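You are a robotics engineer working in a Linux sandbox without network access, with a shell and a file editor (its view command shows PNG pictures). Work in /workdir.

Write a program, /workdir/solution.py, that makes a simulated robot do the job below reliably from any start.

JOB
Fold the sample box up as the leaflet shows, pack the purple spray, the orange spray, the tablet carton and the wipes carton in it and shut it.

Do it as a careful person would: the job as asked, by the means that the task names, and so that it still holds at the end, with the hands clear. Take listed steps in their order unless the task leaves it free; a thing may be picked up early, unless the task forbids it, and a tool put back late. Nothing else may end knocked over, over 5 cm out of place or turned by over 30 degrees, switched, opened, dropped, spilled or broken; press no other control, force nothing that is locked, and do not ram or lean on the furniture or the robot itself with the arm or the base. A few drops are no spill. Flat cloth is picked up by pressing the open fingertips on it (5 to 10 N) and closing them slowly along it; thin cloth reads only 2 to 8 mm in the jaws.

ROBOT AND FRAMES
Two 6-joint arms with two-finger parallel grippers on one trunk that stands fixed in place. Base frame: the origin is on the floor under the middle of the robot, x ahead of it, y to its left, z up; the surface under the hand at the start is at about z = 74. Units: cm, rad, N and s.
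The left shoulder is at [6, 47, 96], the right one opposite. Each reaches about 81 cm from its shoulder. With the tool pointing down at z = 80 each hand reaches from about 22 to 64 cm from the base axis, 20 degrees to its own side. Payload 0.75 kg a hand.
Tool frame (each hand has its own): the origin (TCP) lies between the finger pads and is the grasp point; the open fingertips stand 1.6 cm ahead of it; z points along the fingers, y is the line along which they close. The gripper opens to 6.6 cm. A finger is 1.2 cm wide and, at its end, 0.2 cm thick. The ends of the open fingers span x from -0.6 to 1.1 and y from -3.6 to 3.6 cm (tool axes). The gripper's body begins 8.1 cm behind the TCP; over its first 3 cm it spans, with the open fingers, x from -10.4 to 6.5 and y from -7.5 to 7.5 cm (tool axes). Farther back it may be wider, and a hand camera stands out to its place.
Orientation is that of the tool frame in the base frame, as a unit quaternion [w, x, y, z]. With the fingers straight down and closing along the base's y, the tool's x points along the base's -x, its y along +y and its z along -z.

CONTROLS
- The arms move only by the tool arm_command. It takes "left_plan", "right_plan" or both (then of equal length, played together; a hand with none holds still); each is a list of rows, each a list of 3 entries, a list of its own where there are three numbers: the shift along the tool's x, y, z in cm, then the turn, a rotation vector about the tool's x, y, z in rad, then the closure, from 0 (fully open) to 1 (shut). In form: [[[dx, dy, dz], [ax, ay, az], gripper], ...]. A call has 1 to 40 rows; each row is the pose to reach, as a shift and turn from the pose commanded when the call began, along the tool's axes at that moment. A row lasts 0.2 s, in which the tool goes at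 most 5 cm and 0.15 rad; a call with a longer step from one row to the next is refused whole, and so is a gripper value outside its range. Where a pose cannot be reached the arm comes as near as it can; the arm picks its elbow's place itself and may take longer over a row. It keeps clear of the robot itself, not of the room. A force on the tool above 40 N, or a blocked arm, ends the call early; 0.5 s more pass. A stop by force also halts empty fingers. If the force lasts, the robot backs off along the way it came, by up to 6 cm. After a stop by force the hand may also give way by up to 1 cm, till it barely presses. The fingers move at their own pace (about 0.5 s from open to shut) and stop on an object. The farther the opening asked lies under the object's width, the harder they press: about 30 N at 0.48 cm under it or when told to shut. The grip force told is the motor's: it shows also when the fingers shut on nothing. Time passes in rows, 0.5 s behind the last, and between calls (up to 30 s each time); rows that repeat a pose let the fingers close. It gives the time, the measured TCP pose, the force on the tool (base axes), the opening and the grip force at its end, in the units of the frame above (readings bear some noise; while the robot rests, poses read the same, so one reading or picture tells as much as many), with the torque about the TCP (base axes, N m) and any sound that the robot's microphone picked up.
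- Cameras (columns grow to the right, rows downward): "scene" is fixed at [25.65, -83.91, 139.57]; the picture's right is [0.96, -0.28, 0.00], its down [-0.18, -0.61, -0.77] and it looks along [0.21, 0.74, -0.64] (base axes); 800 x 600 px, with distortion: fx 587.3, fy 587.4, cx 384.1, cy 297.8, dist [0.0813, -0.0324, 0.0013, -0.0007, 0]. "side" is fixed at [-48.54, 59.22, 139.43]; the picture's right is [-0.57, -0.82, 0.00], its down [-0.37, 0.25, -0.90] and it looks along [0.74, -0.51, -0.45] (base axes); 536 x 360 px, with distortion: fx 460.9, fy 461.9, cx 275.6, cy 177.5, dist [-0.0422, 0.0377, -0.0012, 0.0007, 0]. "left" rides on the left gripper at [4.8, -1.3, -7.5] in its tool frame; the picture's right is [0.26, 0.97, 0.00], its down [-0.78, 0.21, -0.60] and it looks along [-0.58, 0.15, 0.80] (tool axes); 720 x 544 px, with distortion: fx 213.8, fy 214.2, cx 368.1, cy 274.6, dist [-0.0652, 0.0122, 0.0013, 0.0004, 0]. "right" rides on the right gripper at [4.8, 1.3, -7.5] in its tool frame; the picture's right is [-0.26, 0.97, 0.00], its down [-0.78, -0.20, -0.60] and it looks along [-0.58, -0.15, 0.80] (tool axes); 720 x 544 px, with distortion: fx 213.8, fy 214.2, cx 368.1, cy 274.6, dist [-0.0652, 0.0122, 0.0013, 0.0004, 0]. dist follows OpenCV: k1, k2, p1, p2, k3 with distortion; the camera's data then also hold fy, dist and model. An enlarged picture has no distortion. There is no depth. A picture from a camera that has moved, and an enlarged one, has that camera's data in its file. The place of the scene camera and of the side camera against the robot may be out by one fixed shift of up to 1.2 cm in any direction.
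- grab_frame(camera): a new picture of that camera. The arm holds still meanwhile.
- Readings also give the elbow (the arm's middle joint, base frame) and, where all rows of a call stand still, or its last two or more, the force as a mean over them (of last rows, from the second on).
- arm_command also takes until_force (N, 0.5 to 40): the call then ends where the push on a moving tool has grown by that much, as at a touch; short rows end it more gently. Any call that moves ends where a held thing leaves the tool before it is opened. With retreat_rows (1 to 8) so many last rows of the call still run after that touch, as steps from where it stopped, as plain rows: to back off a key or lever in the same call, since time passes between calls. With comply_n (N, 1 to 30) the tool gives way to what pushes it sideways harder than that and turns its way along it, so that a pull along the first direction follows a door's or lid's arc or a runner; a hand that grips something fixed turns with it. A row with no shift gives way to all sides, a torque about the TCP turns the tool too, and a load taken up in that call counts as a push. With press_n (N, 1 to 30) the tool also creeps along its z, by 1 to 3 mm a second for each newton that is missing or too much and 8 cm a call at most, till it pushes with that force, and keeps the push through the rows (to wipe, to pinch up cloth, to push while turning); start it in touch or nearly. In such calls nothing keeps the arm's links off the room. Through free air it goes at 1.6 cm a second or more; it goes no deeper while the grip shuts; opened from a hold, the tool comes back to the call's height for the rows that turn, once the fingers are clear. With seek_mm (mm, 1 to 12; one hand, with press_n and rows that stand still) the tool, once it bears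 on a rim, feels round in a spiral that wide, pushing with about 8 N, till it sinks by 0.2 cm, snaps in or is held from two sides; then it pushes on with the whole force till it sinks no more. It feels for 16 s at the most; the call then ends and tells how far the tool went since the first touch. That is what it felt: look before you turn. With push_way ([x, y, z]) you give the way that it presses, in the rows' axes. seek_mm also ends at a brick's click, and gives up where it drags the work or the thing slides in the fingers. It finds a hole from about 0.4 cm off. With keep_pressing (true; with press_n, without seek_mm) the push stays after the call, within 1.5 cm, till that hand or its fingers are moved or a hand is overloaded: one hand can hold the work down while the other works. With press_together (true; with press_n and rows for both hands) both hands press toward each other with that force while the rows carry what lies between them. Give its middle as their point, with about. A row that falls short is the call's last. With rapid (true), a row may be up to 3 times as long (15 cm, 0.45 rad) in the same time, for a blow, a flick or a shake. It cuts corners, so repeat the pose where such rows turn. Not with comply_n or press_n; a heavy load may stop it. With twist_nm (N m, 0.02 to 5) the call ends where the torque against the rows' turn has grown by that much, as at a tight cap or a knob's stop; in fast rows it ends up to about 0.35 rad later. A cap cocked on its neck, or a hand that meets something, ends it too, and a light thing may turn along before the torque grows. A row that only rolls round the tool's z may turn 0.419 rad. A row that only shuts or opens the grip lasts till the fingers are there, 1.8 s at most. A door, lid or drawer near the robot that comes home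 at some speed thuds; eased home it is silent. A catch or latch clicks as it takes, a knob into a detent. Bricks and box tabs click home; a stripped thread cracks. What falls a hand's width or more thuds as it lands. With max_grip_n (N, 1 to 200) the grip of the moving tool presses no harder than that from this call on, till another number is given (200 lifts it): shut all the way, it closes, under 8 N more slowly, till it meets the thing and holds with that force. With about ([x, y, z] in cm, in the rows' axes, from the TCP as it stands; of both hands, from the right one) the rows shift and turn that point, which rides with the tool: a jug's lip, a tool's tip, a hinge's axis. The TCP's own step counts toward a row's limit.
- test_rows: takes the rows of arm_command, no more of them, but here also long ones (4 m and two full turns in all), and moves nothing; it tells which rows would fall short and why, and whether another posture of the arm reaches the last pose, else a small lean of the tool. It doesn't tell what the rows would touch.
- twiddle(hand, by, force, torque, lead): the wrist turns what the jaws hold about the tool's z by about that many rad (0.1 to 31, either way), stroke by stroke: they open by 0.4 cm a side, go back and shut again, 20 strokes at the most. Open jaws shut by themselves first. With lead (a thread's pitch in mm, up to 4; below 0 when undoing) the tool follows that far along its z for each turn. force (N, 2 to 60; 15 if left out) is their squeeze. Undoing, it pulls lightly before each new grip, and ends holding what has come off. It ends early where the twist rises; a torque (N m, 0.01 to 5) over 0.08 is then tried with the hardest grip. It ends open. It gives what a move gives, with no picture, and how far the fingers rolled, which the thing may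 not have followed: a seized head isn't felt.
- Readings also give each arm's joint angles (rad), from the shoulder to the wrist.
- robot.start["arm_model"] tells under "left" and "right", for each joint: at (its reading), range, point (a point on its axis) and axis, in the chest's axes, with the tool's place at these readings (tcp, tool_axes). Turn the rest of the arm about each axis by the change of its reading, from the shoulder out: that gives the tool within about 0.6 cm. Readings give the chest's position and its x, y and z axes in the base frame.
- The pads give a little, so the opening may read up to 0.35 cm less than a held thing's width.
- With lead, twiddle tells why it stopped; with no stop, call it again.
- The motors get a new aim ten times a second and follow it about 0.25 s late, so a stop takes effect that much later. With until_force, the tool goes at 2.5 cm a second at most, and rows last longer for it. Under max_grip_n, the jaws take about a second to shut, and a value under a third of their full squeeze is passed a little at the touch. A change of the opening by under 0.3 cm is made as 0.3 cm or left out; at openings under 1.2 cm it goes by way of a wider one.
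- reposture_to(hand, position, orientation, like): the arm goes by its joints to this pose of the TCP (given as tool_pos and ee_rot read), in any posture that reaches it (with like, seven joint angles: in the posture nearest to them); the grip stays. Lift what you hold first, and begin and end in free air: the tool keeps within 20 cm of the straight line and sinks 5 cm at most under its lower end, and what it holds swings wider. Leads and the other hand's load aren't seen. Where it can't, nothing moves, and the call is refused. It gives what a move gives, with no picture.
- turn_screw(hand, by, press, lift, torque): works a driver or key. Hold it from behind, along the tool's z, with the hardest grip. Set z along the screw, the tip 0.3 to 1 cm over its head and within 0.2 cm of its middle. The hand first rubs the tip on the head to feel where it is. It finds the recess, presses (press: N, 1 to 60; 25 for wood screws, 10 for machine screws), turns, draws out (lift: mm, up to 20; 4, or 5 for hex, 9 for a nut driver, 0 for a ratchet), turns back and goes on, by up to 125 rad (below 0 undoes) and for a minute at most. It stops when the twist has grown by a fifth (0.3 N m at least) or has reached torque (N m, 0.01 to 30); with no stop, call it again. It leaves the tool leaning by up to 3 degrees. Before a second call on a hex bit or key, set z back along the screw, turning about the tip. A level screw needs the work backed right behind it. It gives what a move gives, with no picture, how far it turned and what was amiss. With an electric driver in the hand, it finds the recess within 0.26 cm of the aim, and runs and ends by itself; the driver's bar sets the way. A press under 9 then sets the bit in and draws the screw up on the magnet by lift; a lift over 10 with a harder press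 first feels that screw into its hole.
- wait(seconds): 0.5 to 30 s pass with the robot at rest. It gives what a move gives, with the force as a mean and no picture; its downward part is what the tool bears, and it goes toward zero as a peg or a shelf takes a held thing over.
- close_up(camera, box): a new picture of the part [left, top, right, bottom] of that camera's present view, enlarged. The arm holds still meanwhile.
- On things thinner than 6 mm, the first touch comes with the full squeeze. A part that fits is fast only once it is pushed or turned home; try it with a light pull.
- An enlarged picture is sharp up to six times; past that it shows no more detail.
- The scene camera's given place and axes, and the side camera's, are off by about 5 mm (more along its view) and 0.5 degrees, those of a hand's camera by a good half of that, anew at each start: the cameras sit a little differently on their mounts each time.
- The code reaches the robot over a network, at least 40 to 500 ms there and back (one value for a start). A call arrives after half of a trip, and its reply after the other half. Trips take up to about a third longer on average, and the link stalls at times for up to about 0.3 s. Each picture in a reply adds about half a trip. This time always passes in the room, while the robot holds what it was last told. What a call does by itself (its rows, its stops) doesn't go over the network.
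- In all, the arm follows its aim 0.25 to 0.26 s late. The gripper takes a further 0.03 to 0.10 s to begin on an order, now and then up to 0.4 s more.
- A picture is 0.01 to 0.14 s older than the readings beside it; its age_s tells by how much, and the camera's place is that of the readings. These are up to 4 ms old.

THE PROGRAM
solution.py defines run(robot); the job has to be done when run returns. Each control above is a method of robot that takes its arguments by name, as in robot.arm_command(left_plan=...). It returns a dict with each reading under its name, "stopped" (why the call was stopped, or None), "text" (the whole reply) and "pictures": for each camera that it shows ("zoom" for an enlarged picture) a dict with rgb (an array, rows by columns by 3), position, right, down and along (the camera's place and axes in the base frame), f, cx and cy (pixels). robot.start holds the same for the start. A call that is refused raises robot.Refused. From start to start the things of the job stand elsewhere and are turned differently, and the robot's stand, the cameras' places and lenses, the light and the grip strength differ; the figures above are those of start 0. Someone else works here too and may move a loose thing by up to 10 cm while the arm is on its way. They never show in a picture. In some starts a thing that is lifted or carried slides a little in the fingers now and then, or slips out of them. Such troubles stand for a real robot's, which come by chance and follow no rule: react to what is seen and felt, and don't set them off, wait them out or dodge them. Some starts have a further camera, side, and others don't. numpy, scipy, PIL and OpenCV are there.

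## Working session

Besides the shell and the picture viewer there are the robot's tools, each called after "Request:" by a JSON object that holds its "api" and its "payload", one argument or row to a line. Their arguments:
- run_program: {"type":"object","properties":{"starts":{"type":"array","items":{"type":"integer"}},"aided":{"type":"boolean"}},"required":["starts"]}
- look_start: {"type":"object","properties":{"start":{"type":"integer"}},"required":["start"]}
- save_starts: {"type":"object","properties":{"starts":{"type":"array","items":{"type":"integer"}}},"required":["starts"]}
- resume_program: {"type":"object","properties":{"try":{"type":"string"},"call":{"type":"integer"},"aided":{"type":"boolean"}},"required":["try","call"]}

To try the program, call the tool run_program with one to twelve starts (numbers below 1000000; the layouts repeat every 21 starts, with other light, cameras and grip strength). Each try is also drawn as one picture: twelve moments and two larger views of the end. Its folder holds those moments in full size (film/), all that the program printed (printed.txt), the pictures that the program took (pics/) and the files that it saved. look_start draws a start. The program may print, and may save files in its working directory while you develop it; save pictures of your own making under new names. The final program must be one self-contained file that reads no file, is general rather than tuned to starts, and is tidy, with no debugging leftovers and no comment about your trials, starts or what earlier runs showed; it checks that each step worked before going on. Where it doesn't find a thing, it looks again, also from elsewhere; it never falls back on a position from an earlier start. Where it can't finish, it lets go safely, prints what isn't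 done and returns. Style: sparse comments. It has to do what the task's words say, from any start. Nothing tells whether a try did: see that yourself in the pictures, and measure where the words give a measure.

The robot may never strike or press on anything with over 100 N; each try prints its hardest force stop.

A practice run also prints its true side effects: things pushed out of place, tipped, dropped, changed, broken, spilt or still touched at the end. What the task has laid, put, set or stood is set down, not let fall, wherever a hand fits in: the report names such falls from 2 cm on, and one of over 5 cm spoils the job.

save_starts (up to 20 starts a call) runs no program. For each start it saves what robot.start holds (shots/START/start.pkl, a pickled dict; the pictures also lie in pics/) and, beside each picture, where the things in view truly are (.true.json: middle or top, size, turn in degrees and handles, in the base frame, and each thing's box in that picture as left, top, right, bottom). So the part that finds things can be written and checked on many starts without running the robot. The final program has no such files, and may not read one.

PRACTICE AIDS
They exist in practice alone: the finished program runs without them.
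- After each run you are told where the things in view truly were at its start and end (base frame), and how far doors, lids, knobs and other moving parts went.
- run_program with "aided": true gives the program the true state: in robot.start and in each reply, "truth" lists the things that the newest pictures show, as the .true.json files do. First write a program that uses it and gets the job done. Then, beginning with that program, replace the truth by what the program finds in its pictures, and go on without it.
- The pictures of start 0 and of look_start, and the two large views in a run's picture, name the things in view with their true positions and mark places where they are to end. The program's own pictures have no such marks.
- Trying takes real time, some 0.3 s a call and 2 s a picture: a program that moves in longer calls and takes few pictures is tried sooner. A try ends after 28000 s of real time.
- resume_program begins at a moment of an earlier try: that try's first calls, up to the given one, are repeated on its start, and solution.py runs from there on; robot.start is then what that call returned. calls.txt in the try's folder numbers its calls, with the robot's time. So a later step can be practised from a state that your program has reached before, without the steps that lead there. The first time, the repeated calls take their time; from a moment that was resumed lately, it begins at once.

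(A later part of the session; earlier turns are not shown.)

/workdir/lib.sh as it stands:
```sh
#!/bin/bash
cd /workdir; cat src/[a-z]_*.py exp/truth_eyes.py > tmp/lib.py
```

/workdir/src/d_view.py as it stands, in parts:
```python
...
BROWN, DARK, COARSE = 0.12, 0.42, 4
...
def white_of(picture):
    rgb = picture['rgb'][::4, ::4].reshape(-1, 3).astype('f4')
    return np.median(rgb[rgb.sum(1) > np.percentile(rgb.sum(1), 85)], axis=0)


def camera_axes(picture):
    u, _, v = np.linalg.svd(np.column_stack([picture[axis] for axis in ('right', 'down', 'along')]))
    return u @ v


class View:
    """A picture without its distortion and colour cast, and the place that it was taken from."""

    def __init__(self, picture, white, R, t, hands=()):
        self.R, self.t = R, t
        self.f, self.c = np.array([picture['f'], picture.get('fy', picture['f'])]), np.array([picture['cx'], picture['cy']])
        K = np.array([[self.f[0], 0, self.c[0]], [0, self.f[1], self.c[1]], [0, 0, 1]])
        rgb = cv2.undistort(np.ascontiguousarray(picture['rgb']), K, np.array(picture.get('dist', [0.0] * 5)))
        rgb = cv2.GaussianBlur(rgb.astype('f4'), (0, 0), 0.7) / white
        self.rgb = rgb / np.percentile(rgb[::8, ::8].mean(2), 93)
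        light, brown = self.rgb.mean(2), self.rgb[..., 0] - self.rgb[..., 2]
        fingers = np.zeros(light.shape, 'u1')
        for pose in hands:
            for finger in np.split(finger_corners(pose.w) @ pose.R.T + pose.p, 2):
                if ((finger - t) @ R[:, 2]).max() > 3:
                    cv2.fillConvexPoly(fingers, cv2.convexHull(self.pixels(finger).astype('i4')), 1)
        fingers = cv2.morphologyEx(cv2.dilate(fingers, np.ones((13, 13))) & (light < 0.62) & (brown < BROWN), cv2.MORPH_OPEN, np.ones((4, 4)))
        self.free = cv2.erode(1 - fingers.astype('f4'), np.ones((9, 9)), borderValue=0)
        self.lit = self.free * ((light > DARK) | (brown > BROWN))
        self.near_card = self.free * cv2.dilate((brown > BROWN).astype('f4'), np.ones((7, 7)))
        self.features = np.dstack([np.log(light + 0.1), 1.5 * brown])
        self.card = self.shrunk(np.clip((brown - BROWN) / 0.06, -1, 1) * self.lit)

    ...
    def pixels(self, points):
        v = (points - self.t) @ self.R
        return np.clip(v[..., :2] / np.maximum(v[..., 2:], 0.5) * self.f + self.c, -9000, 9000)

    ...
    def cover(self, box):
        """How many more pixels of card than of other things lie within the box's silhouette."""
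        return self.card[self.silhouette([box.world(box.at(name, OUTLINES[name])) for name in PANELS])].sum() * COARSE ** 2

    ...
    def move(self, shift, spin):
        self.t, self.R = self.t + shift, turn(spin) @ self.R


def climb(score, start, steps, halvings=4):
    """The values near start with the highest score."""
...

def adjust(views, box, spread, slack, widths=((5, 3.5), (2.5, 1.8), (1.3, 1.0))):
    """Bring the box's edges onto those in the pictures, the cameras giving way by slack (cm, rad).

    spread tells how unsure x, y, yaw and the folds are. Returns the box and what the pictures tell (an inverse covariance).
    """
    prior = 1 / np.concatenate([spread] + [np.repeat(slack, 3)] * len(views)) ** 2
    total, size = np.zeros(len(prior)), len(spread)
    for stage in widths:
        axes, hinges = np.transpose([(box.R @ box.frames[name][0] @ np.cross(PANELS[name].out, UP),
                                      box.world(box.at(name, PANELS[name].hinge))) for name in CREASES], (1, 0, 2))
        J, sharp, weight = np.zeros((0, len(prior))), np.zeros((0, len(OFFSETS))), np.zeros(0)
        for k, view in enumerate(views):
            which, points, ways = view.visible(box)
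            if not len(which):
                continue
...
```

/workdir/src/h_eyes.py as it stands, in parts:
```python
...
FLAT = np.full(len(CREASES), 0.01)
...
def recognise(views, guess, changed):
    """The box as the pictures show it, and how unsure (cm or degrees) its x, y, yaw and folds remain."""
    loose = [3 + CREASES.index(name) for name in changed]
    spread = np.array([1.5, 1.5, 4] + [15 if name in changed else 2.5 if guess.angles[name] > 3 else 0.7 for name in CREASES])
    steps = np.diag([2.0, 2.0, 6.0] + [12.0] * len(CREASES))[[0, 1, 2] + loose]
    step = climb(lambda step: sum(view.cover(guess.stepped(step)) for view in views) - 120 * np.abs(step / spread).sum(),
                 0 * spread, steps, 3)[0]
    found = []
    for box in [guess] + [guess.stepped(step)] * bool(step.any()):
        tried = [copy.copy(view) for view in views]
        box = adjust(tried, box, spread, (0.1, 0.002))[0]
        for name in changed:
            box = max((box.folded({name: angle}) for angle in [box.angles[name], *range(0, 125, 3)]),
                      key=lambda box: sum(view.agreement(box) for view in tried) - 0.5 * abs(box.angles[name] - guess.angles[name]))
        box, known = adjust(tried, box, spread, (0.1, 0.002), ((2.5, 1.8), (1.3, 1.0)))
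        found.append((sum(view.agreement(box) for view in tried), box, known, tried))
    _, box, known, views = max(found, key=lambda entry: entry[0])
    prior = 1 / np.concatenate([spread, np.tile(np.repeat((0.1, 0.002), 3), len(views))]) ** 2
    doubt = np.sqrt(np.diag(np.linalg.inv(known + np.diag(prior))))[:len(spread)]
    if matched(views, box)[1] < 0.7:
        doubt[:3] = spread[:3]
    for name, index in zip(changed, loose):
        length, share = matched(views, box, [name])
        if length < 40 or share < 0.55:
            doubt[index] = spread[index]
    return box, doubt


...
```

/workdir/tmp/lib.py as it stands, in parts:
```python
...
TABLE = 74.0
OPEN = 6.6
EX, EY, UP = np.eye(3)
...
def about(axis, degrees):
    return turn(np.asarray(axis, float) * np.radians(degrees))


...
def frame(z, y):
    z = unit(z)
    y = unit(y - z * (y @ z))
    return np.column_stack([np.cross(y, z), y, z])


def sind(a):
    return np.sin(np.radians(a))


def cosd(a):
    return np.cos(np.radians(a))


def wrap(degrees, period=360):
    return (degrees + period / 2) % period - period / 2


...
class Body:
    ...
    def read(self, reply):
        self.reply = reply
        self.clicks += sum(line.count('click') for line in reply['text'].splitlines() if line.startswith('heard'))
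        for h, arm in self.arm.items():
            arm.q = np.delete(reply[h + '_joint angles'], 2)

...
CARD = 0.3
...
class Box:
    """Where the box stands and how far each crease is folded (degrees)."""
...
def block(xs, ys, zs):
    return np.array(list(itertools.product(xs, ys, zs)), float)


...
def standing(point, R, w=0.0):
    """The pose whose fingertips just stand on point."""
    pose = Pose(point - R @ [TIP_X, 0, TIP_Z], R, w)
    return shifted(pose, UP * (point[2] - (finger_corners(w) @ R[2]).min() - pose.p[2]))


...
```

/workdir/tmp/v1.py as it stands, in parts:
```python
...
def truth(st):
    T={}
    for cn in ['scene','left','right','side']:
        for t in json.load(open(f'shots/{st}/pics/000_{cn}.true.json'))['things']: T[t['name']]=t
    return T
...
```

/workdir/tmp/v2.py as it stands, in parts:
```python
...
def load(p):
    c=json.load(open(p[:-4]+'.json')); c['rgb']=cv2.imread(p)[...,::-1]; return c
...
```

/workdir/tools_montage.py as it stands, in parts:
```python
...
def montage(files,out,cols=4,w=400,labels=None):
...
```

View /workdir/tmp/m.png

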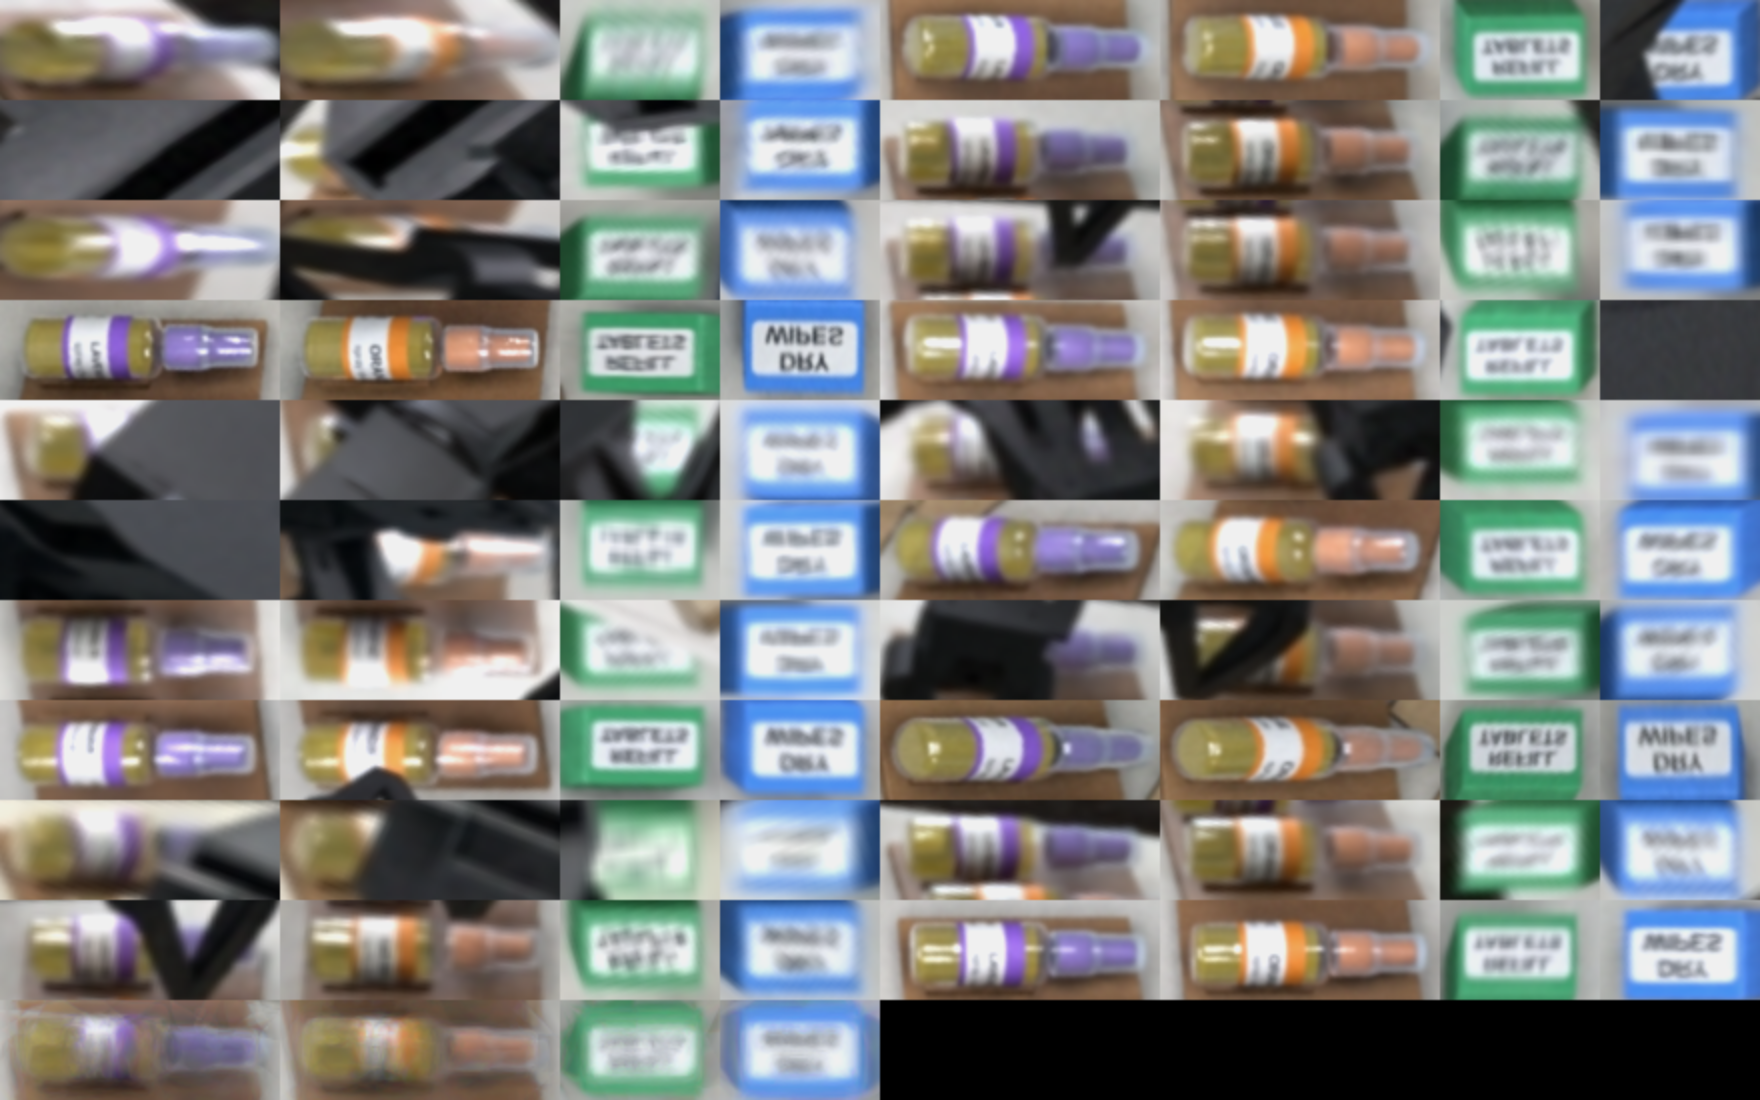

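```bash
cd /workdir; cp -r src tmp/src_087pre; cat > src/e_goods.py <<'E'
# ---------------------------------------------------------------- the goods

Kind = namedtuple('Kind', 'name colour size grasp squeeze')
KINDS = [Kind('purple spray', 'purple', (11.6, 3.1, 3.1), -2.0, 14), Kind('orange spray', 'orange', (11.6, 3.1, 3.1), -2.0, 14),
         Kind('tablet carton', 'green', (6.0, 4.0, 2.2), 0.0, 8), Kind('wipes carton', 'blue', (6.0, 4.5, 2.0), 0.0, 8)]
# log(red / green) and log(blue / green)
PALETTE = {'white': (0, 0), 'card': (0.18, -0.22), 'wall': (-0.17, 0.08), 'teal': (-0.6, 0.04), 'yellow': (0.06, -0.5),
           'orange': (0.42, -0.56), 'purple': (0.14, 0.36), 'green': (-0.45, -0.24), 'blue': (-0.42, 0.42)}
SHADE = {name: index + 1 for index, name in enumerate(PALETTE)}
WORTH = np.pad(2 * np.eye(len(PALETTE)) - 1, (1, 0))
WORTH[SHADE['white']] *= 0.4
WORTH[2:, SHADE['white']] = -0.6


def rod(start, end, radius, count=2):
    return np.array([(x, radius * cosd(a), 1.55 + radius * sind(a)) for x in np.linspace(start, end, count) for a in range(0, 360, 30)])


@functools.cache
def parts_of(kind):
    """(corners, shade) of the convex parts that show; x runs along the thing from its middle, z up from its underside."""
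    length, width, height = kind.size
    if width == height:
        cuts, shades = (-5.7, -3.8, -3.55, -1.5, -0.6, 0.35), ('yellow', kind.colour, 'white', kind.colour, 'yellow')
        return [(rod(a, b, 1.3 if shade == 'yellow' else 1.5), SHADE[shade]) for a, b, shade in zip(cuts, cuts[1:], shades)] + [
            (rod(1.2, 5.4, 0.8), SHADE['purple'] * (kind.colour == 'purple'))]
    return [(block((-length / 2, length / 2), (-width / 2, width / 2), (0, height)), SHADE[kind.colour]),
            (block((-2.5, 2.5), (-0.35 * width, 0.35 * width), (height,)), SHADE['white'])]


@functools.cache
def cloud_of(kind):
    length, width, height = kind.size
    if width == height:
        return np.vstack([rod(-5.8, 0.6, 1.55, 10), rod(1.2, 5.8, 1.05, 7)])
    return block(np.linspace(-length, length, 11) / 2, np.linspace(-width, width, 8) / 2, (0, height / 2, height))


class Item(namedtuple('Item', 'kind x y yaw')):
    """One of the goods where it lies: on the table, the rest or the box's floor, which are all within 3 mm of BASE."""
    BASE = TABLE + CARD

    @property
    def round(self):
        return self.kind.size[1] == self.kind.size[2]

    @property
    def origin(self):
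        return np.array([self.x, self.y, self.BASE])

    def world(self, points):
        return np.asarray(points) @ about(UP, self.yaw).T + self.origin

    def points(self):
        return self.world(cloud_of(self.kind))

    def ground(self):
        """The item and, under a spray, its part of the rest."""
        return np.vstack([self.points(), self.world(block(range(-6, 7), (-3.3, -2, 2, 3.3)[:4 * self.round], (0.3,)).reshape(-1, 3))])

    def grasp(self, flip, lean, along, wider, roll=0, height=0.85):
        R = about(UP, self.yaw) @ about(EX, roll) @ about(EY, lean) @ frame(-UP, EY * flip)
        return standing(self.world([self.kind.grasp + along, 0, height]), R, min(self.kind.size[1] + wider, OPEN))


def shades_of(view):
    """For each pixel the nearest colour of the palette; 0 where it is dark or hidden."""
    if view.shades is None:
        red, green, blue = np.moveaxis(np.log(view.rgb + 0.1), 2, 0)
        nearest = np.argmin([(red - green - a) ** 2 + (blue - green - b) ** 2 for a, b in PALETTE.values()], axis=0) + 1
        view.shades = (nearest * (view.free > 0.5) * (view.rgb.max(2) > np.where(nearest > SHADE['teal'], 0.22, DARK))).astype('u1')
    return view.shades


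def likeness(view, item):
    """The areas (cm2) of the item that the picture bears out less those that it belies, and both together."""
    shades, depth = shades_of(view), (item.origin - view.t) @ view.R[:, 2]
    parts = sorted(((item.world(corners), shade) for corners, shade in parts_of(item.kind)),
                   key=lambda part: -np.linalg.norm(part[0].mean(0) - view.t))
    outlines = [view.pixels(corners) for corners, _ in parts]
    (left, top), (right, bottom) = np.clip([np.vstack(outlines).min(0), np.vstack(outlines).max(0) + 2], 0, shades.shape[::-1]).astype(int)
    if depth < 6 or left == right or top == bottom:
        return np.zeros(2)
    drawn = np.zeros((bottom - top, right - left), 'u1')
    for outline, (_, shade) in zip(outlines, parts):
        cv2.fillConvexPoly(drawn, cv2.convexHull(((outline - [left, top]) * 16).astype('i4')), shade, shift=4)
    worth = WORTH[drawn, shades[top:bottom, left:right]]
    return np.array([worth.sum(), np.abs(worth).sum()]) * (depth / view.f[0]) ** 2 * depth / np.linalg.norm(item.origin - view.t)


def spot(views, kind):
    """The thing of that kind where the pictures show it, or None."""
    def score(place):
        return sum(max(likeness(view, Item(kind, *place))[0], -2) for view in views)

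    seeds = []
    for view in views:
        _, _, stats, middles = cv2.connectedComponentsWithStats((shades_of(view) == SHADE[kind.colour]).astype('u1'))
        for index in 1 + np.argsort(-stats[1:, cv2.CC_STAT_AREA])[:6]:
            ray = view.R @ [*(middles[index] - view.c) / view.f, 1]
            x, y, _ = view.t + ray * (TABLE + 2 - view.t[2]) / min(ray[2], -0.01)
            if stats[index, cv2.CC_STAT_AREA] > 8 and 12 < x < 90 and abs(y) < 50:
                seeds += [(x + cosd(yaw) * (kind.grasp < 0), y + sind(yaw) * (kind.grasp < 0), yaw) for yaw in range(0, 360, 30)]
    found = [climb(score, seed, np.diag([1.0, 1.0, 12]), 1) for seed in sorted(seeds, key=score)[-4:]]
    if found:
        item = Item(kind, *climb(score, max(found, key=lambda entry: entry[1])[0], np.diag([0.3, 0.3, 4]), 2)[0])
        if any(good > 4 and good > 0.5 * both for good, both in (likeness(view, item) for view in views)):
            return item


E
python3 - <<'E'
import re
p='/workdir/src/d_view.py'; s=open(p).read()
s=s.replace("""    def __init__(self, picture, white, R, t, hands=()):
        self.R, self.t = R, t
""","""    def __init__(self, picture, white, R, t, hands=()):
        self.R, self.t, self.slack, self.shades = R, t, (0.15, 0.003), None
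""")
s=s.replace("self.rgb = rgb / np.percentile(rgb[::8, ::8].mean(2), 93)","self.rgb = rgb / max(np.percentile(rgb[::8, ::8].mean(2), 93), 0.5)")
s=s.replace('''def adjust(views, box, spread, slack, widths=((5, 3.5), (2.5, 1.8), (1.3, 1.0))):
    """Bring the box's edges onto those in the pictures, the cameras giving way by slack (cm, rad).

    spread tells how unsure x, y, yaw and the folds are. Returns the box and what the pictures tell (an inverse covariance).
    """
    prior = 1 / np.concatenate([spread] + [np.repeat(slack, 3)] * len(views)) ** 2
''','''def priors(views, spread):
    return 1 / np.concatenate([spread] + [np.repeat(view.slack, 3) for view in views]) ** 2


def adjust(views, box, spread, widths=((5, 3.5), (2.5, 1.8), (1.3, 1.0))):
    """Bring the box's edges onto those in the pictures, each camera giving way by its slack (cm, rad).

    spread tells how unsure x, y, yaw and the folds are. Returns the box and what the pictures tell (an inverse covariance).
    """
    prior = priors(views, spread)
''')
open(p,'w').write(s)
p='/workdir/src/h_eyes.py'; s=open(p).read()
s=s.replace("adjust(tried, box, spread, (0.1, 0.002))[0]","adjust(tried, box, spread)[0]").replace("adjust(tried, box, spread, (0.1, 0.002), (","adjust(tried, box, spread, (")
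open(p,'w').write(s)
E
./lib.sh; cat > tmp/g2.py <<'E'
exec(open('tmp/v2.py').read().split("ims=[]")[0])
COL=np.array([(0,0,0),(230,230,230),(90,120,150),(150,140,120),(110,110,0),(0,200,200),(0,130,255),(200,50,160),(60,180,0),(255,120,0)],'u1')
ims=[]
for st in range(20):
    S=pickle.load(open(f'shots/{st}/start.pkl','rb')); T=truth(st); b=T['sample box']; tb=Box(*b['centre'][:2],wrap(b['yaw']-180))
    out=''
    for cam in ('scene','left'):
        p=S['pictures'][cam]; v=View(p,white_of(p),camera_axes(p),np.array(p['position']))
        if cam=='scene':
            def score(c):
                m=copy.copy(v); m.move(c[:3],c[3:]/100); return m.cover(tb)-30*c@c
            c=climb(score,np.zeros(6),np.eye(6),2)[0]; v.move(c[:3],c[3:]/100); v.slack=(1,.01)
            for _ in range(2): adjust([v],tb,np.r_[1e-3,1e-3,1e-3,FLAT])
        t0=time.time(); out+=' ||'
        for k in KINDS:
            it=spot([v],k); g=T[k.name]
            if it is None: out+=' ------------------ |'; continue
            l=likeness(v,it); out+=' %4.1f %4.1f %3.0f %2.0f/%2.0f |'%(it.x-g['centre'][0],it.y-g['centre'][1],wrap(it.yaw-g['yaw']-90,360) if it.round else wrap(it.yaw-g['yaw'],180),*l)
        if st in (0,3,6,13,17,19): ims.append(COL[shades_of(v)])
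    print(st,out,'%.1f'%(time.time()-t0))
montage(ims,'tmp/m.png',4,480)
E
PYTHONPATH=$PYTHONPATH:. python3 tmp/g2.py
```

```text
0  || ------------------ | ------------------ | -0.2 -0.1   5 12/21 | ------------------ | || ------------------ | ------------------ | ------------------ | ------------------ | 0.1
1  || ------------------ | ------------------ | -0.7 -0.3   1  8/12 | ------------------ | || ------------------ | ------------------ | -1.0  1.7  -5 13/22 | ------------------ | 0.2
2  || ------------------ | ------------------ | -0.3 -0.1  -2 13/21 | ------------------ | || ------------------ | ------------------ | ------------------ | ------------------ | 0.1
3  || -0.1 -0.4  -1 14/21 | -0.2 -0.3  -1 10/15 | -0.2  0.3   1 13/18 | -0.3  0.0   1 14/22 | || ------------------ | ------------------ |  0.9 -2.0  -3 10/14 | ------------------ | 0.2
4  || ------------------ | ------------------ | ------------------ | ------------------ | || ------------------ | ------------------ | ------------------ | ------------------ | 0.2
5  || ------------------ | ------------------ | ------------------ | ------------------ | || ------------------ | ------------------ |  0.7  0.9   4 11/21 | ------------------ | 0.1
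6  || ------------------ | ------------------ | ------------------ | ------------------ | || ------------------ | ------------------ | ------------------ | ------------------ | 0.2
7  || ------------------ | ------------------ | -0.3 -0.2   1 12/20 | ------------------ | || -0.3 -1.3   1 13/24 | ------------------ | -0.3 -1.2   2 12/23 | ------------------ | 0.2
8  || ------------------ | ------------------ | ------------------ | ------------------ | || ------------------ | ------------------ |  0.8 -1.3   3 12/21 | ------------------ | 0.1
9  || ------------------ | ------------------ |  0.0 -0.3  -5 13/22 | ------------------ | || ------------------ | ------------------ | ------------------ | ------------------ | 0.1
10  || ------------------ | ------------------ |  0.2 -0.2   2 15/22 |  0.2 -0.3  -2 10/17 | || -0.5 -0.1   0 12/23 | -0.5  0.0   1  9/15 | -0.7  0.1  -1 12/21 | ------------------ | 0.2
11  || ------------------ | ------------------ | -0.4 -0.5  -6 13/22 | ------------------ | || ------------------ | ------------------ | -0.9  0.5   1 12/22 | ------------------ | 0.1
12  || ------------------ | ------------------ | -0.4 -0.3  -5 13/21 | ------------------ | || ------------------ | ------------------ | ------------------ | ------------------ | 0.1
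13  || ------------------ | ------------------ | -0.1 -0.3   0 14/22 | ------------------ | || ------------------ | ------------------ | -1.5  0.7   5 12/17 | ------------------ | 0.2
14  || ------------------ | ------------------ |  0.2 -0.6   6 11/20 | ------------------ | || ------------------ | ------------------ | ------------------ | ------------------ | 0.1
15  ||  0.0 -0.4  -1 11/21 |  0.0 -0.2  -1  7/15 | -0.0  0.1   0 14/22 | ------------------ | || -2.0  0.4  -1 12/20 | -1.7  0.7  -4  7/14 | -1.8  0.1   3 11/21 | ------------------ | 0.1
16  || ------------------ | ------------------ |  0.3 -0.4   0 11/19 | ------------------ | || ------------------ | ------------------ | ------------------ | ------------------ | 0.1
17  || ------------------ | ------------------ |  0.0  0.0   2 17/23 | ------------------ | || ------------------ | ------------------ | ------------------ | ------------------ | 0.1
18  || ------------------ | ------------------ | -0.0 -0.3  -1 13/20 | ------------------ | || ------------------ | ------------------ |  0.6 -2.2   1 14/20 |  0.8 -2.2   2 14/24 | 0.1
19  || ------------------ | ------------------ | -0.5  0.0   4 16/22 | -0.3 -0.2   0 11/20 | || ------------------ | ------------------ |  3.4 -1.3  87  7/15 | ------------------ | 0.1
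```

View /workdir/tmp/m.png

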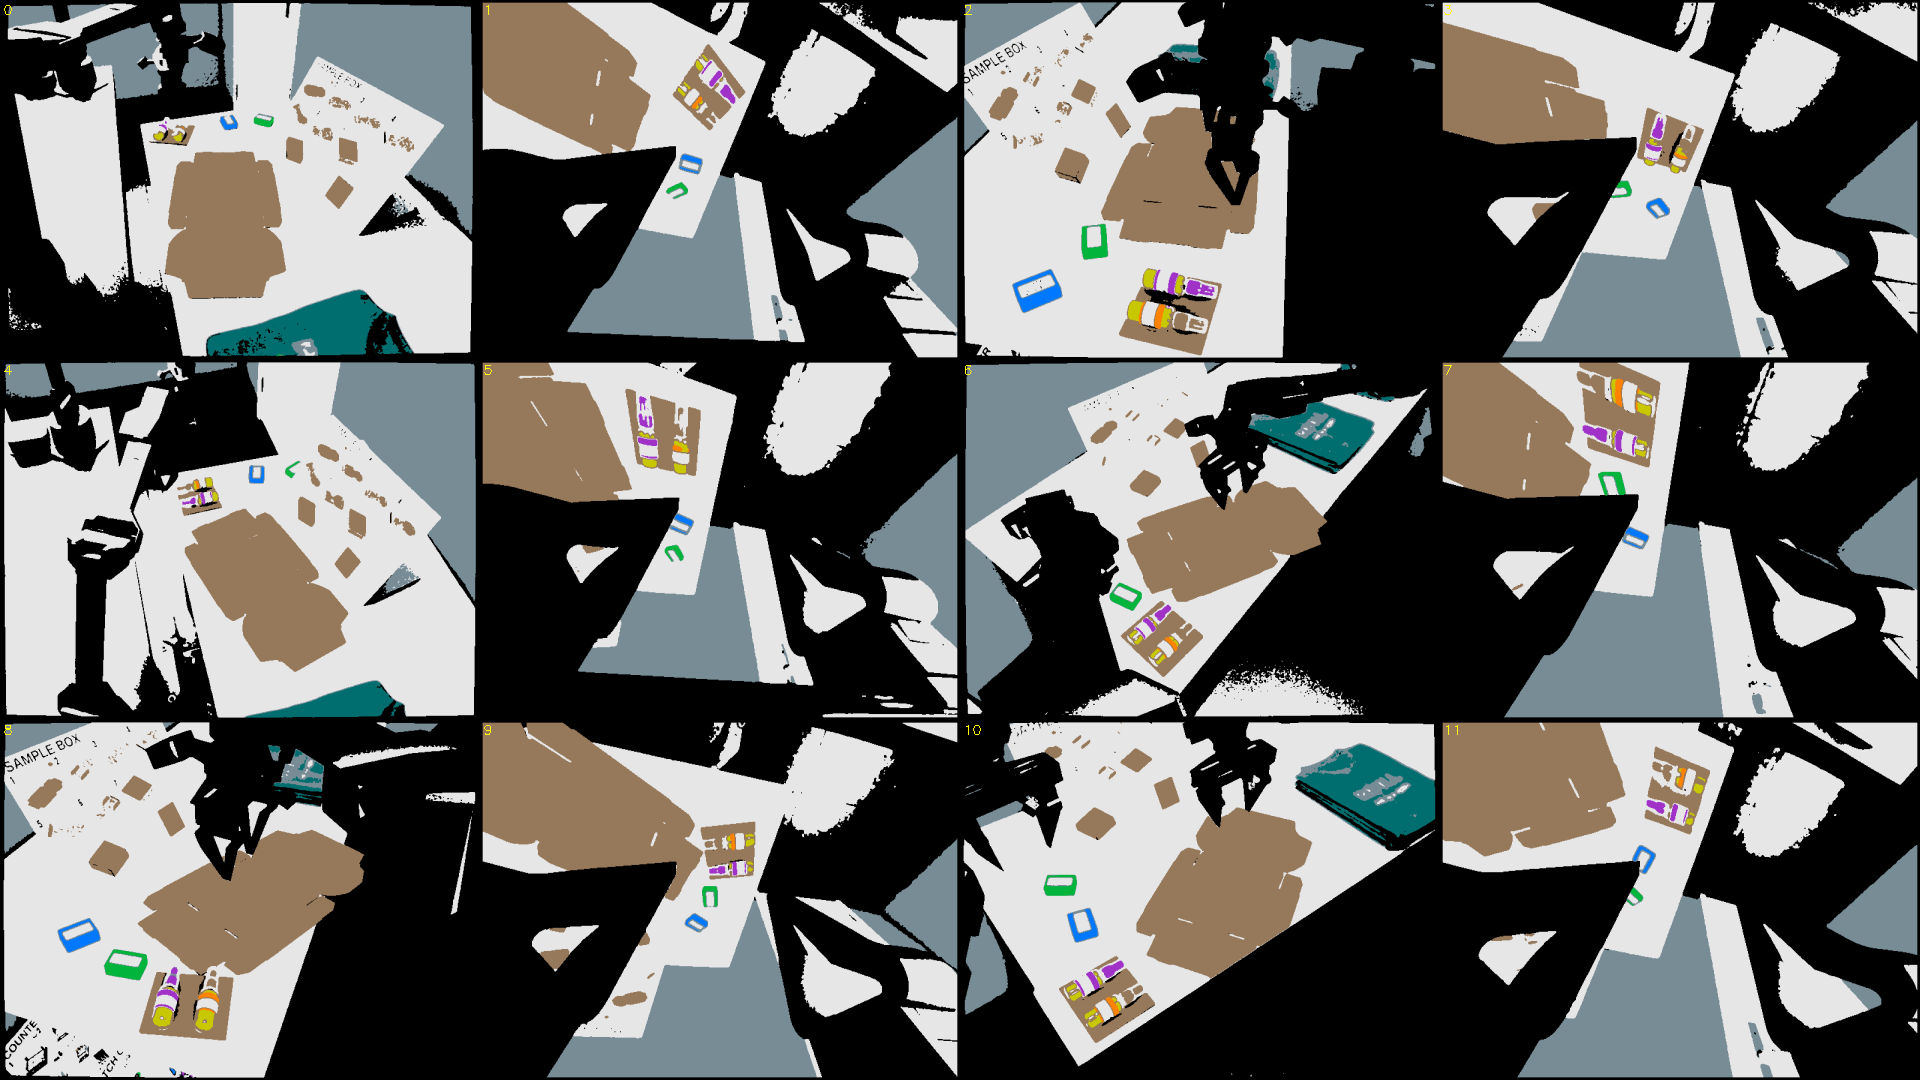

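```bash
cd /workdir; python3 - <<'E'
p='/workdir/src/e_goods.py'; s=open(p).read()
s=s.replace("""WORTH = np.pad(2 * np.eye(len(PALETTE)) - 1, (1, 0))
WORTH[SHADE['white']] *= 0.4
WORTH[2:, SHADE['white']] = -0.6
""","""BLURRED = [('blue', 'wall'), ('green', 'wall'), ('green', 'teal'), ('orange', 'yellow'), ('yellow', 'orange'), ('white', 'wall')]
WORTH = np.pad([[(1.5 if drawn == seen else 0 if (drawn, seen) in BLURRED else -0.6) * (0.4 if drawn == 'white' else 1)
                 for seen in PALETTE] for drawn in PALETTE], (1, 0))
""")
s=s.replace("good > 4 and good > 0.5 * both","good > 6 and good > 0.5 * both")
s=s.replace("'yellow': (0.06, -0.5),\n           'orange': (0.42, -0.56), 'purple': (0.14, 0.36), 'green': (-0.45, -0.24), 'blue': (-0.42, 0.42)}","'yellow': (0.04, -0.4),\n           'orange': (0.4, -0.48), 'purple': (0.1, 0.28), 'green': (-0.36, -0.2), 'blue': (-0.34, 0.34)}")
open(p,'w').write(s)
E
./lib.sh; PYTHONPATH=$PYTHONPATH:. python3 tmp/g2.py; python3 - <<'E'
import pickle,numpy as np
for st in range(20):
    S=pickle.load(open(f'/workdir/shots/{st}/start.pkl','rb')); print(st,{c:(np.round(p['position']).astype(int).tolist(),round(p['f']),p['rgb'].shape[1]) for c,p in S['pictures'].items() if c in('scene','side')})
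E
```

```text
0  || -0.1  0.6   3 12/21 | ------------------ |  0.4  0.6  73 20/26 | -0.1 -0.1  -5 20/22 | ||  0.7  0.1  -5 20/30 |  0.3 -0.4  -5 11/19 | -0.0 -3.5  -2 25/29 |  1.3 -2.5 -88 15/23 | 0.1
1  || ------------------ | ------------------ | -0.1 -1.2 -79  9/18 | -0.5 -0.1   3 23/25 | || -0.9  0.8   1 22/31 | -0.8  0.7   2 15/19 | -0.9  1.8   0 25/29 | -1.1  1.6  -1 22/24 | 0.2
2  || ------------------ | ------------------ | -0.2 -0.1   2 26/29 | -1.2  0.8  87 20/26 | ||  0.8 -0.6   2 24/32 |  0.9 -0.5   2 15/20 | ------------------ |  1.7 -0.1   2 25/27 | 0.1
3  || -0.1 -0.5   0 26/30 | -0.2 -0.4   1 18/20 | -0.2  0.3   0 20/22 | -0.3  0.2   0 28/29 | ||  0.5 -1.6  -1 25/32 |  0.3 -1.5   0 13/18 |  1.1 -1.9   0 20/21 |  1.4 -2.4 -84 19/26 | 0.2
4  || ------------------ | ------------------ |  0.9  0.9  71  7/10 |  0.1 -0.2   3 21/24 | ||  0.4  0.9   0 24/33 |  0.4  1.0   0 16/24 | ------------------ |  2.0  0.7 -64 13/17 | 0.2
5  || ------------------ | ------------------ | -0.0 -0.4   0 26/29 | -0.0 -0.3   1 22/23 | ||  0.7  1.7  -1 22/30 |  0.8  1.6  -4 12/19 |  0.6  1.0   1 24/28 |  1.4  1.7  85 11/14 | 0.1
6  ||  0.1  0.3   1 20/28 |  0.0  0.5  -5 13/18 | ------------------ |  0.0 -0.3   0 19/21 | || -1.5 -1.9   2 24/31 | -1.7 -1.9   1 13/17 | -2.9 -0.9  -2 24/30 | -1.2 -1.1 -86 15/22 | 0.2
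7  || -0.0 -0.4   0 22/30 |  0.1 -0.3  -1 12/18 | -0.2 -0.1   2 21/24 | -0.2  0.0   0 27/29 | || -0.3 -1.3   1 26/34 | -0.1 -1.4   2 19/24 | -0.4 -1.1   3 27/30 | ------------------ | 0.1
8  || ------------------ | ------------------ |  1.2  1.1  86 18/23 | -0.2  0.5  13 18/21 | ||  1.0 -1.4   3 22/31 |  1.1 -1.4   1 15/22 |  0.8 -1.2  -4 24/28 |  2.1 -2.1  89 20/26 | 0.1
9  ||  0.3  0.5   1 13/19 |  0.4  0.4   1  9/16 |  0.0 -0.4  -2 26/30 |  0.0 -0.4   6 23/25 | || -0.0  0.7   1 23/32 | -0.0  0.8   2 15/23 | ------------------ | -0.9  0.8   4 22/24 | 0.1
10  ||  0.7 -0.3   0 22/29 |  0.6 -0.3  -1 17/21 |  0.2 -0.1   1 25/28 |  0.1 -0.3  -4 21/22 | || -0.4  0.0   1 26/32 | -0.5  0.1   1 17/21 | -0.9  0.1   2 24/27 | -1.3  0.0   3 23/26 | 0.1
11  ||  0.1  0.4   2 21/29 |  0.4 -0.3  -9 13/18 |  1.0 -0.3 -80 19/26 | -0.1 -0.1  -1 19/22 | || -0.6  0.4   2 25/33 | -0.4  0.3   1 18/24 | -1.1  0.5   2 26/29 | -0.5 -0.4  85 18/26 | 0.2
12  ||  0.0  0.4  -1 12/22 |  0.3 -0.5 -10 10/16 | -0.3 -0.5   1 26/30 | -0.5 -0.0   1 19/22 | ||  1.1  0.9   1 20/31 |  1.2  1.1   1 11/20 |  0.5  0.8   2 22/25 |  1.9 -0.0  87 17/23 | 0.2
13  ||  0.2 -0.5   0 20/29 |  0.2 -0.5  -2 13/19 |  0.1 -0.2   1 25/28 | ------------------ | || -1.4 -0.3   2 22/30 | -1.4 -0.6   2 13/18 | -1.7  0.7   7 21/24 | -1.5  0.5 -82 16/23 | 0.2
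14  || ------------------ |  0.8 -0.1  -3  8/15 |  0.1 -0.2  -2 24/29 |  0.3 -0.4   0 18/21 | ||  0.5 -0.1  -2 25/32 |  0.4  0.4   2 17/22 | -0.4 -0.7  -1 21/23 |  0.5 -2.2  89 18/24 | 0.2
15  ||  0.1 -0.4  -1 24/30 |  0.1 -0.2  -1 16/19 | -0.0  0.0  -2 25/27 | -0.9 -0.4 -88 19/27 | || -2.0  0.4  -1 24/29 | -1.7  0.6  -4 15/18 | -1.8  0.0  -2 25/27 | ------------------ | 0.1
16  || ------------------ | ------------------ |  0.1 -0.3   2 22/26 | -0.0 -0.3  -1 23/25 | || -1.9 -1.9   6 23/33 | -1.2 -1.7   7 17/23 | -2.8 -0.6  14 22/28 | -2.9  0.3 -80 17/24 | 0.2
17  ||  0.3 -0.7   0 22/27 |  0.4 -0.6   2 18/21 | -0.1  0.2  -3 27/29 | -0.2  0.0  -1 27/29 | || -1.0 -0.5   6 22/30 | -0.7 -1.0   8 13/19 | -1.0  0.7   5 23/26 | -1.2  1.6   7 23/25 | 0.2
18  ||  0.0  0.8   5 20/28 |  0.0  0.8   7 12/18 | -0.1 -0.3  -2 26/28 | -0.1 -0.2  -4 23/24 | || ------------------ | ------------------ |  0.5 -2.2   1 25/27 |  0.7 -2.2   0 30/31 | 0.1
19  || -0.0 -0.5   1 22/29 | -0.0 -0.6   1 15/20 | -0.5 -0.0   1 28/31 | -0.4 -0.2   2 24/25 | ||  1.4  0.5  -4 22/30 |  1.5  0.8  -2 12/18 |  3.6 -1.2  85 16/20 |  1.6 -0.1  -1 21/22 | 0.2
0 {'scene': ([26, -84, 140], 587, 800), 'side': ([-49, 59, 139], 461, 536)}
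1 {'scene': ([-11, -83, 172], 820, 800), 'side': ([9, -83, 116], 418, 536)}
2 {'scene': ([15, -67, 139], 622, 800), 'side': ([13, 72, 104], 461, 536)}
3 {'scene': ([30, 62, 133], 814, 800), 'side': ([-2, -88, 115], 442, 536)}
4 {'scene': ([2, -90, 218], 820, 800), 'side': ([28, -83, 104], 418, 536)}
5 {'scene': ([24, -71, 189], 820, 800), 'side': ([7, -75, 116], 461, 536)}
6 {'scene': ([23, -85, 184], 820, 800), 'side': ([9, -83, 113], 461, 536)}
7 {'scene': ([38, 93, 174], 820, 800), 'side': ([-5, 108, 131], 461, 536)}
8 {'scene': ([-49, -149, 225], 820, 800), 'side': ([-10, -108, 143], 461, 536)}
9 {'scene': ([26, -66, 156], 568, 800), 'side': ([8, -121, 128], 461, 536)}
10 {'scene': ([0, 37, 157], 716, 800), 'side': ([1, -82, 122], 461, 536)}
11 {'scene': ([15, -71, 146], 691, 800), 'side': ([22, 70, 116], 461, 536)}
12 {'scene': ([19, -107, 166], 820, 800), 'side': ([-16, 49, 122], 461, 536)}
13 {'scene': ([4, 46, 155], 680, 800), 'side': ([6, -81, 125], 368, 536)}
14 {'scene': ([22, -71, 162], 541, 800), 'side': ([-55, 61, 134], 461, 536)}
15 {'scene': ([14, 100, 153], 820, 800), 'side': ([6, -83, 112], 460, 536)}
16 {'scene': ([32, -63, 153], 575, 800), 'side': ([5, -115, 123], 461, 536)}
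17 {'scene': ([16, 63, 137], 820, 800), 'side': ([-45, 170, 171], 461, 536)}
18 {'scene': ([26, -75, 136], 640, 800), 'side': ([16, 82, 109], 461, 536)}
19 {'scene': ([-15, 40, 149], 818, 800), 'side': ([31, 81, 113], 424, 536)}
```

```bash
cd /workdir; python3 - <<'E'
p='/workdir/src/e_goods.py'; s=open(p).read()
a=s.index("    seeds = []\n"); 
s=s[:a]+'''    seeds = []
    for view in views:
        _, _, stats, middles = cv2.connectedComponentsWithStats((shades_of(view) == SHADE[kind.colour]).astype('u1'))
        for index in 1 + np.argsort(-stats[1:, cv2.CC_STAT_AREA])[:6]:
            ray = view.R @ [*(middles[index] - view.c) / view.f, 1]
            x, y, _ = view.t + ray * (TABLE + 2 - view.t[2]) / min(ray[2], -0.01)
            if stats[index, cv2.CC_STAT_AREA] > 8 and 12 < x < 90 and abs(y) < 50:
                seeds.append((x, y))
    if not seeds:
        return None
    behind = 1.0 if kind.grasp else 0.0
    found = [climb(score, max(((x + behind * cosd(yaw), y + behind * sind(yaw), yaw) for x, y in seeds), key=score),
                   np.diag([1.0, 1.0, 12]), 2) for yaw in range(0, 360, 30)]
    item = Item(kind, *climb(score, max(found, key=lambda entry: entry[1])[0], np.diag([0.2, 0.2, 3]), 2)[0])
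    return item if any(good > 6 and good > 0.5 * both for good, both in (likeness(view, item) for view in views)) else None


'''
open(p,'w').write(s)
E
./lib.sh; PYTHONPATH=$PYTHONPATH:. python3 tmp/g2.py | cut -c1-190
```

```text
0  || -0.2  0.3   6 11/20 |  0.3  0.5  -0  8/15 | -0.1 -0.3  -7 24/28 | -0.2 -0.0  -1 20/22 | ||  0.7  0.1  -5 21/30 |  0.3 -0.4  -5 11/19 |  0.0 -3.7  -2 24/29 |  0.3 -2.3  -4 21/23 | 0.3
1  || ------------------ | ------------------ | -2.0 -0.9 -80 12/15 | -0.4 -0.1   3 23/25 | || -0.7  0.9   2 22/31 | -0.7  0.7   4 15/19 | -1.0  1.8   0 26/29 | -1.2  1.6  -2 22/24 | 0.4
2  || ------------------ | ------------------ | -0.5 -0.1   4 26/29 | -0.6 -0.2  -3 23/25 | ||  0.9 -0.7   2 24/32 |  0.8 -0.5   3 14/20 | ------------------ |  1.4 -0.2   5 25/26 | 0.4
3  || -0.2 -0.5   0 26/30 | -0.2 -0.3   0 18/20 | -0.2  0.3   0 20/22 | -0.4  0.2  -0 28/29 | ||  0.5 -1.6  -1 25/31 |  0.3 -1.4  -0 13/18 |  1.1 -1.9   0 20/21 |  1.1 -1.5   1 28/29 | 0.3
4  || ------------------ | ------------------ | -1.0  0.9   2  7/ 8 |  0.3  0.1   2 20/24 | ||  0.5  0.8  -0 24/33 |  0.4  0.8  -2 16/24 | ------------------ |  1.6  1.2   4 14/20 | 0.4
5  || ------------------ | ------------------ | -0.0 -0.4  -1 26/29 | -0.1 -0.2  -1 22/23 | ||  0.7  1.7  -1 22/30 |  0.8  1.6  -4 12/19 |  0.6  1.1  -2 25/28 |  1.3  1.7  88 11/14 | 0.3
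6  ||  0.0  0.3  -2 21/28 |  0.1  0.5  -4 13/17 | ------------------ |  0.1 -0.3   2 20/21 | || -1.4 -1.9   2 24/31 | -1.7 -1.9   1 13/17 | -2.9 -0.9  -1 24/30 | -2.4 -1.3   1 17/19 | 0.4
7  || -0.0 -0.3   1 23/30 |  0.1 -0.3  -1 12/17 | -0.3 -0.1   2 21/24 | -0.1 -0.1   2 27/29 | || -0.3 -1.3   2 26/34 | -0.1 -1.4   3 19/24 | -0.4 -1.1   2 27/30 |  1.4 -0.8 -86  7/ 9 | 0.4
8  || ------------------ | ------------------ | -0.3  0.6   2 19/23 | -0.3  0.2  -2 19/21 | ||  0.9 -1.6   2 22/32 |  1.0 -1.3   4 15/21 |  0.8 -1.2  -4 24/28 |  1.1 -1.3   2 25/26 | 0.3
9  ||  0.2  0.6   2 12/19 |  0.4  0.4   1  9/16 | -0.1 -0.4  -1 26/30 |  0.0 -0.4   6 23/25 | || -0.0  0.8   2 23/32 |  0.0  0.9   2 15/23 |  1.5  0.9  -1 10/14 | -0.8  0.7   2 22/24 | 0.4
10  ||  0.6 -0.4  -1 22/29 |  0.5 -0.3  -2 17/21 |  0.3 -0.2   0 26/28 |  0.1 -0.2   0 21/22 | || -0.5 -0.1  -1 26/33 | -0.6 -0.0  -0 17/21 | -0.7  0.1  -0 24/27 | -1.4  0.0  -3 23/25 | 0.4
11  ||  0.1  0.4   2 21/29 |  0.1  0.6   6 14/19 | -0.4 -0.3  -1 26/30 | -0.3 -0.0  -2 19/22 | || -0.6  0.4   2 25/33 | -0.4  0.4   3 18/24 | -1.1  0.5   0 26/29 | -1.3  0.6   2 24/27 | 0.4
12  ||  0.0  0.6   2 13/21 |  0.2 -0.3  -6 10/16 | -0.2 -0.4  -2 26/30 | -0.5  0.0   0 19/22 | ||  1.2  1.0   1 20/31 |  1.2  1.0  -0 11/20 |  0.6  0.8   1 22/25 |  1.1  0.6   2 24/25 | 0.4
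13  ||  0.2 -0.5  -0 20/29 |  0.2 -0.5  -1 13/19 |  0.1 -0.1   1 25/28 | ------------------ | || -1.4 -0.3   2 22/30 | -1.5 -0.7   2 13/18 | -1.5  0.7   3 22/24 | -2.4  1.2   6 19/24 | 0.4
14  || ------------------ |  0.8 -0.0  -3  8/15 |  0.1 -0.2  -2 24/29 |  0.3 -0.3  -5 18/21 | ||  0.5 -0.1  -2 25/32 |  0.3  0.2   0 17/23 | -0.4 -0.7   2 21/22 | -0.3 -1.1  -5 24/26 | 0.4
15  ||  0.1 -0.4  -1 24/29 |  0.1 -0.2  -2 16/19 | -0.1 -0.0  -2 25/27 | -0.1  0.0  -1 26/27 | || -2.0  0.4  -2 24/29 | -1.7  0.6  -3 15/18 | -1.7  0.0  -2 25/27 | ------------------ | 0.4
16  ||  0.2 -0.2  10  8/ 9 | ------------------ |  0.1 -0.2  -3 23/26 | -0.0 -0.2  -1 23/25 | || -1.9 -1.9   6 24/33 | -1.2 -1.8   6 17/23 | -2.7 -0.7   6 22/27 | -3.5 -0.1   7 17/24 | 0.3
17  ||  0.3 -0.7   1 22/27 |  0.1 -0.7  -2 18/21 | -0.1  0.1  -1 27/29 | -0.2  0.1  -2 27/28 | || -1.0 -0.5   8 22/30 | -0.5 -0.9  10 13/19 | -1.0  0.7   6 23/27 | -1.1  1.7   4 23/26 | 0.4
18  ||  0.1  0.8   2 20/28 |  0.5 -0.4 -10 13/17 | -0.0 -0.3  -4 26/27 | -0.1 -0.1   3 23/25 | || ------------------ | ------------------ |  0.6 -2.2   1 25/27 |  0.7 -2.2   0 30/31 | 0.2
19  || -0.0 -0.5   1 22/29 | -0.1 -0.6  -2 15/20 | -0.4 -0.0  -1 28/31 | -0.5 -0.1   2 24/25 | ||  1.5  0.5  -3 22/30 |  1.5  0.8  -3 12/18 |  3.1 -0.0  -5 18/24 |  1.6 -0.1  -2 21/22 | 0.3
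```

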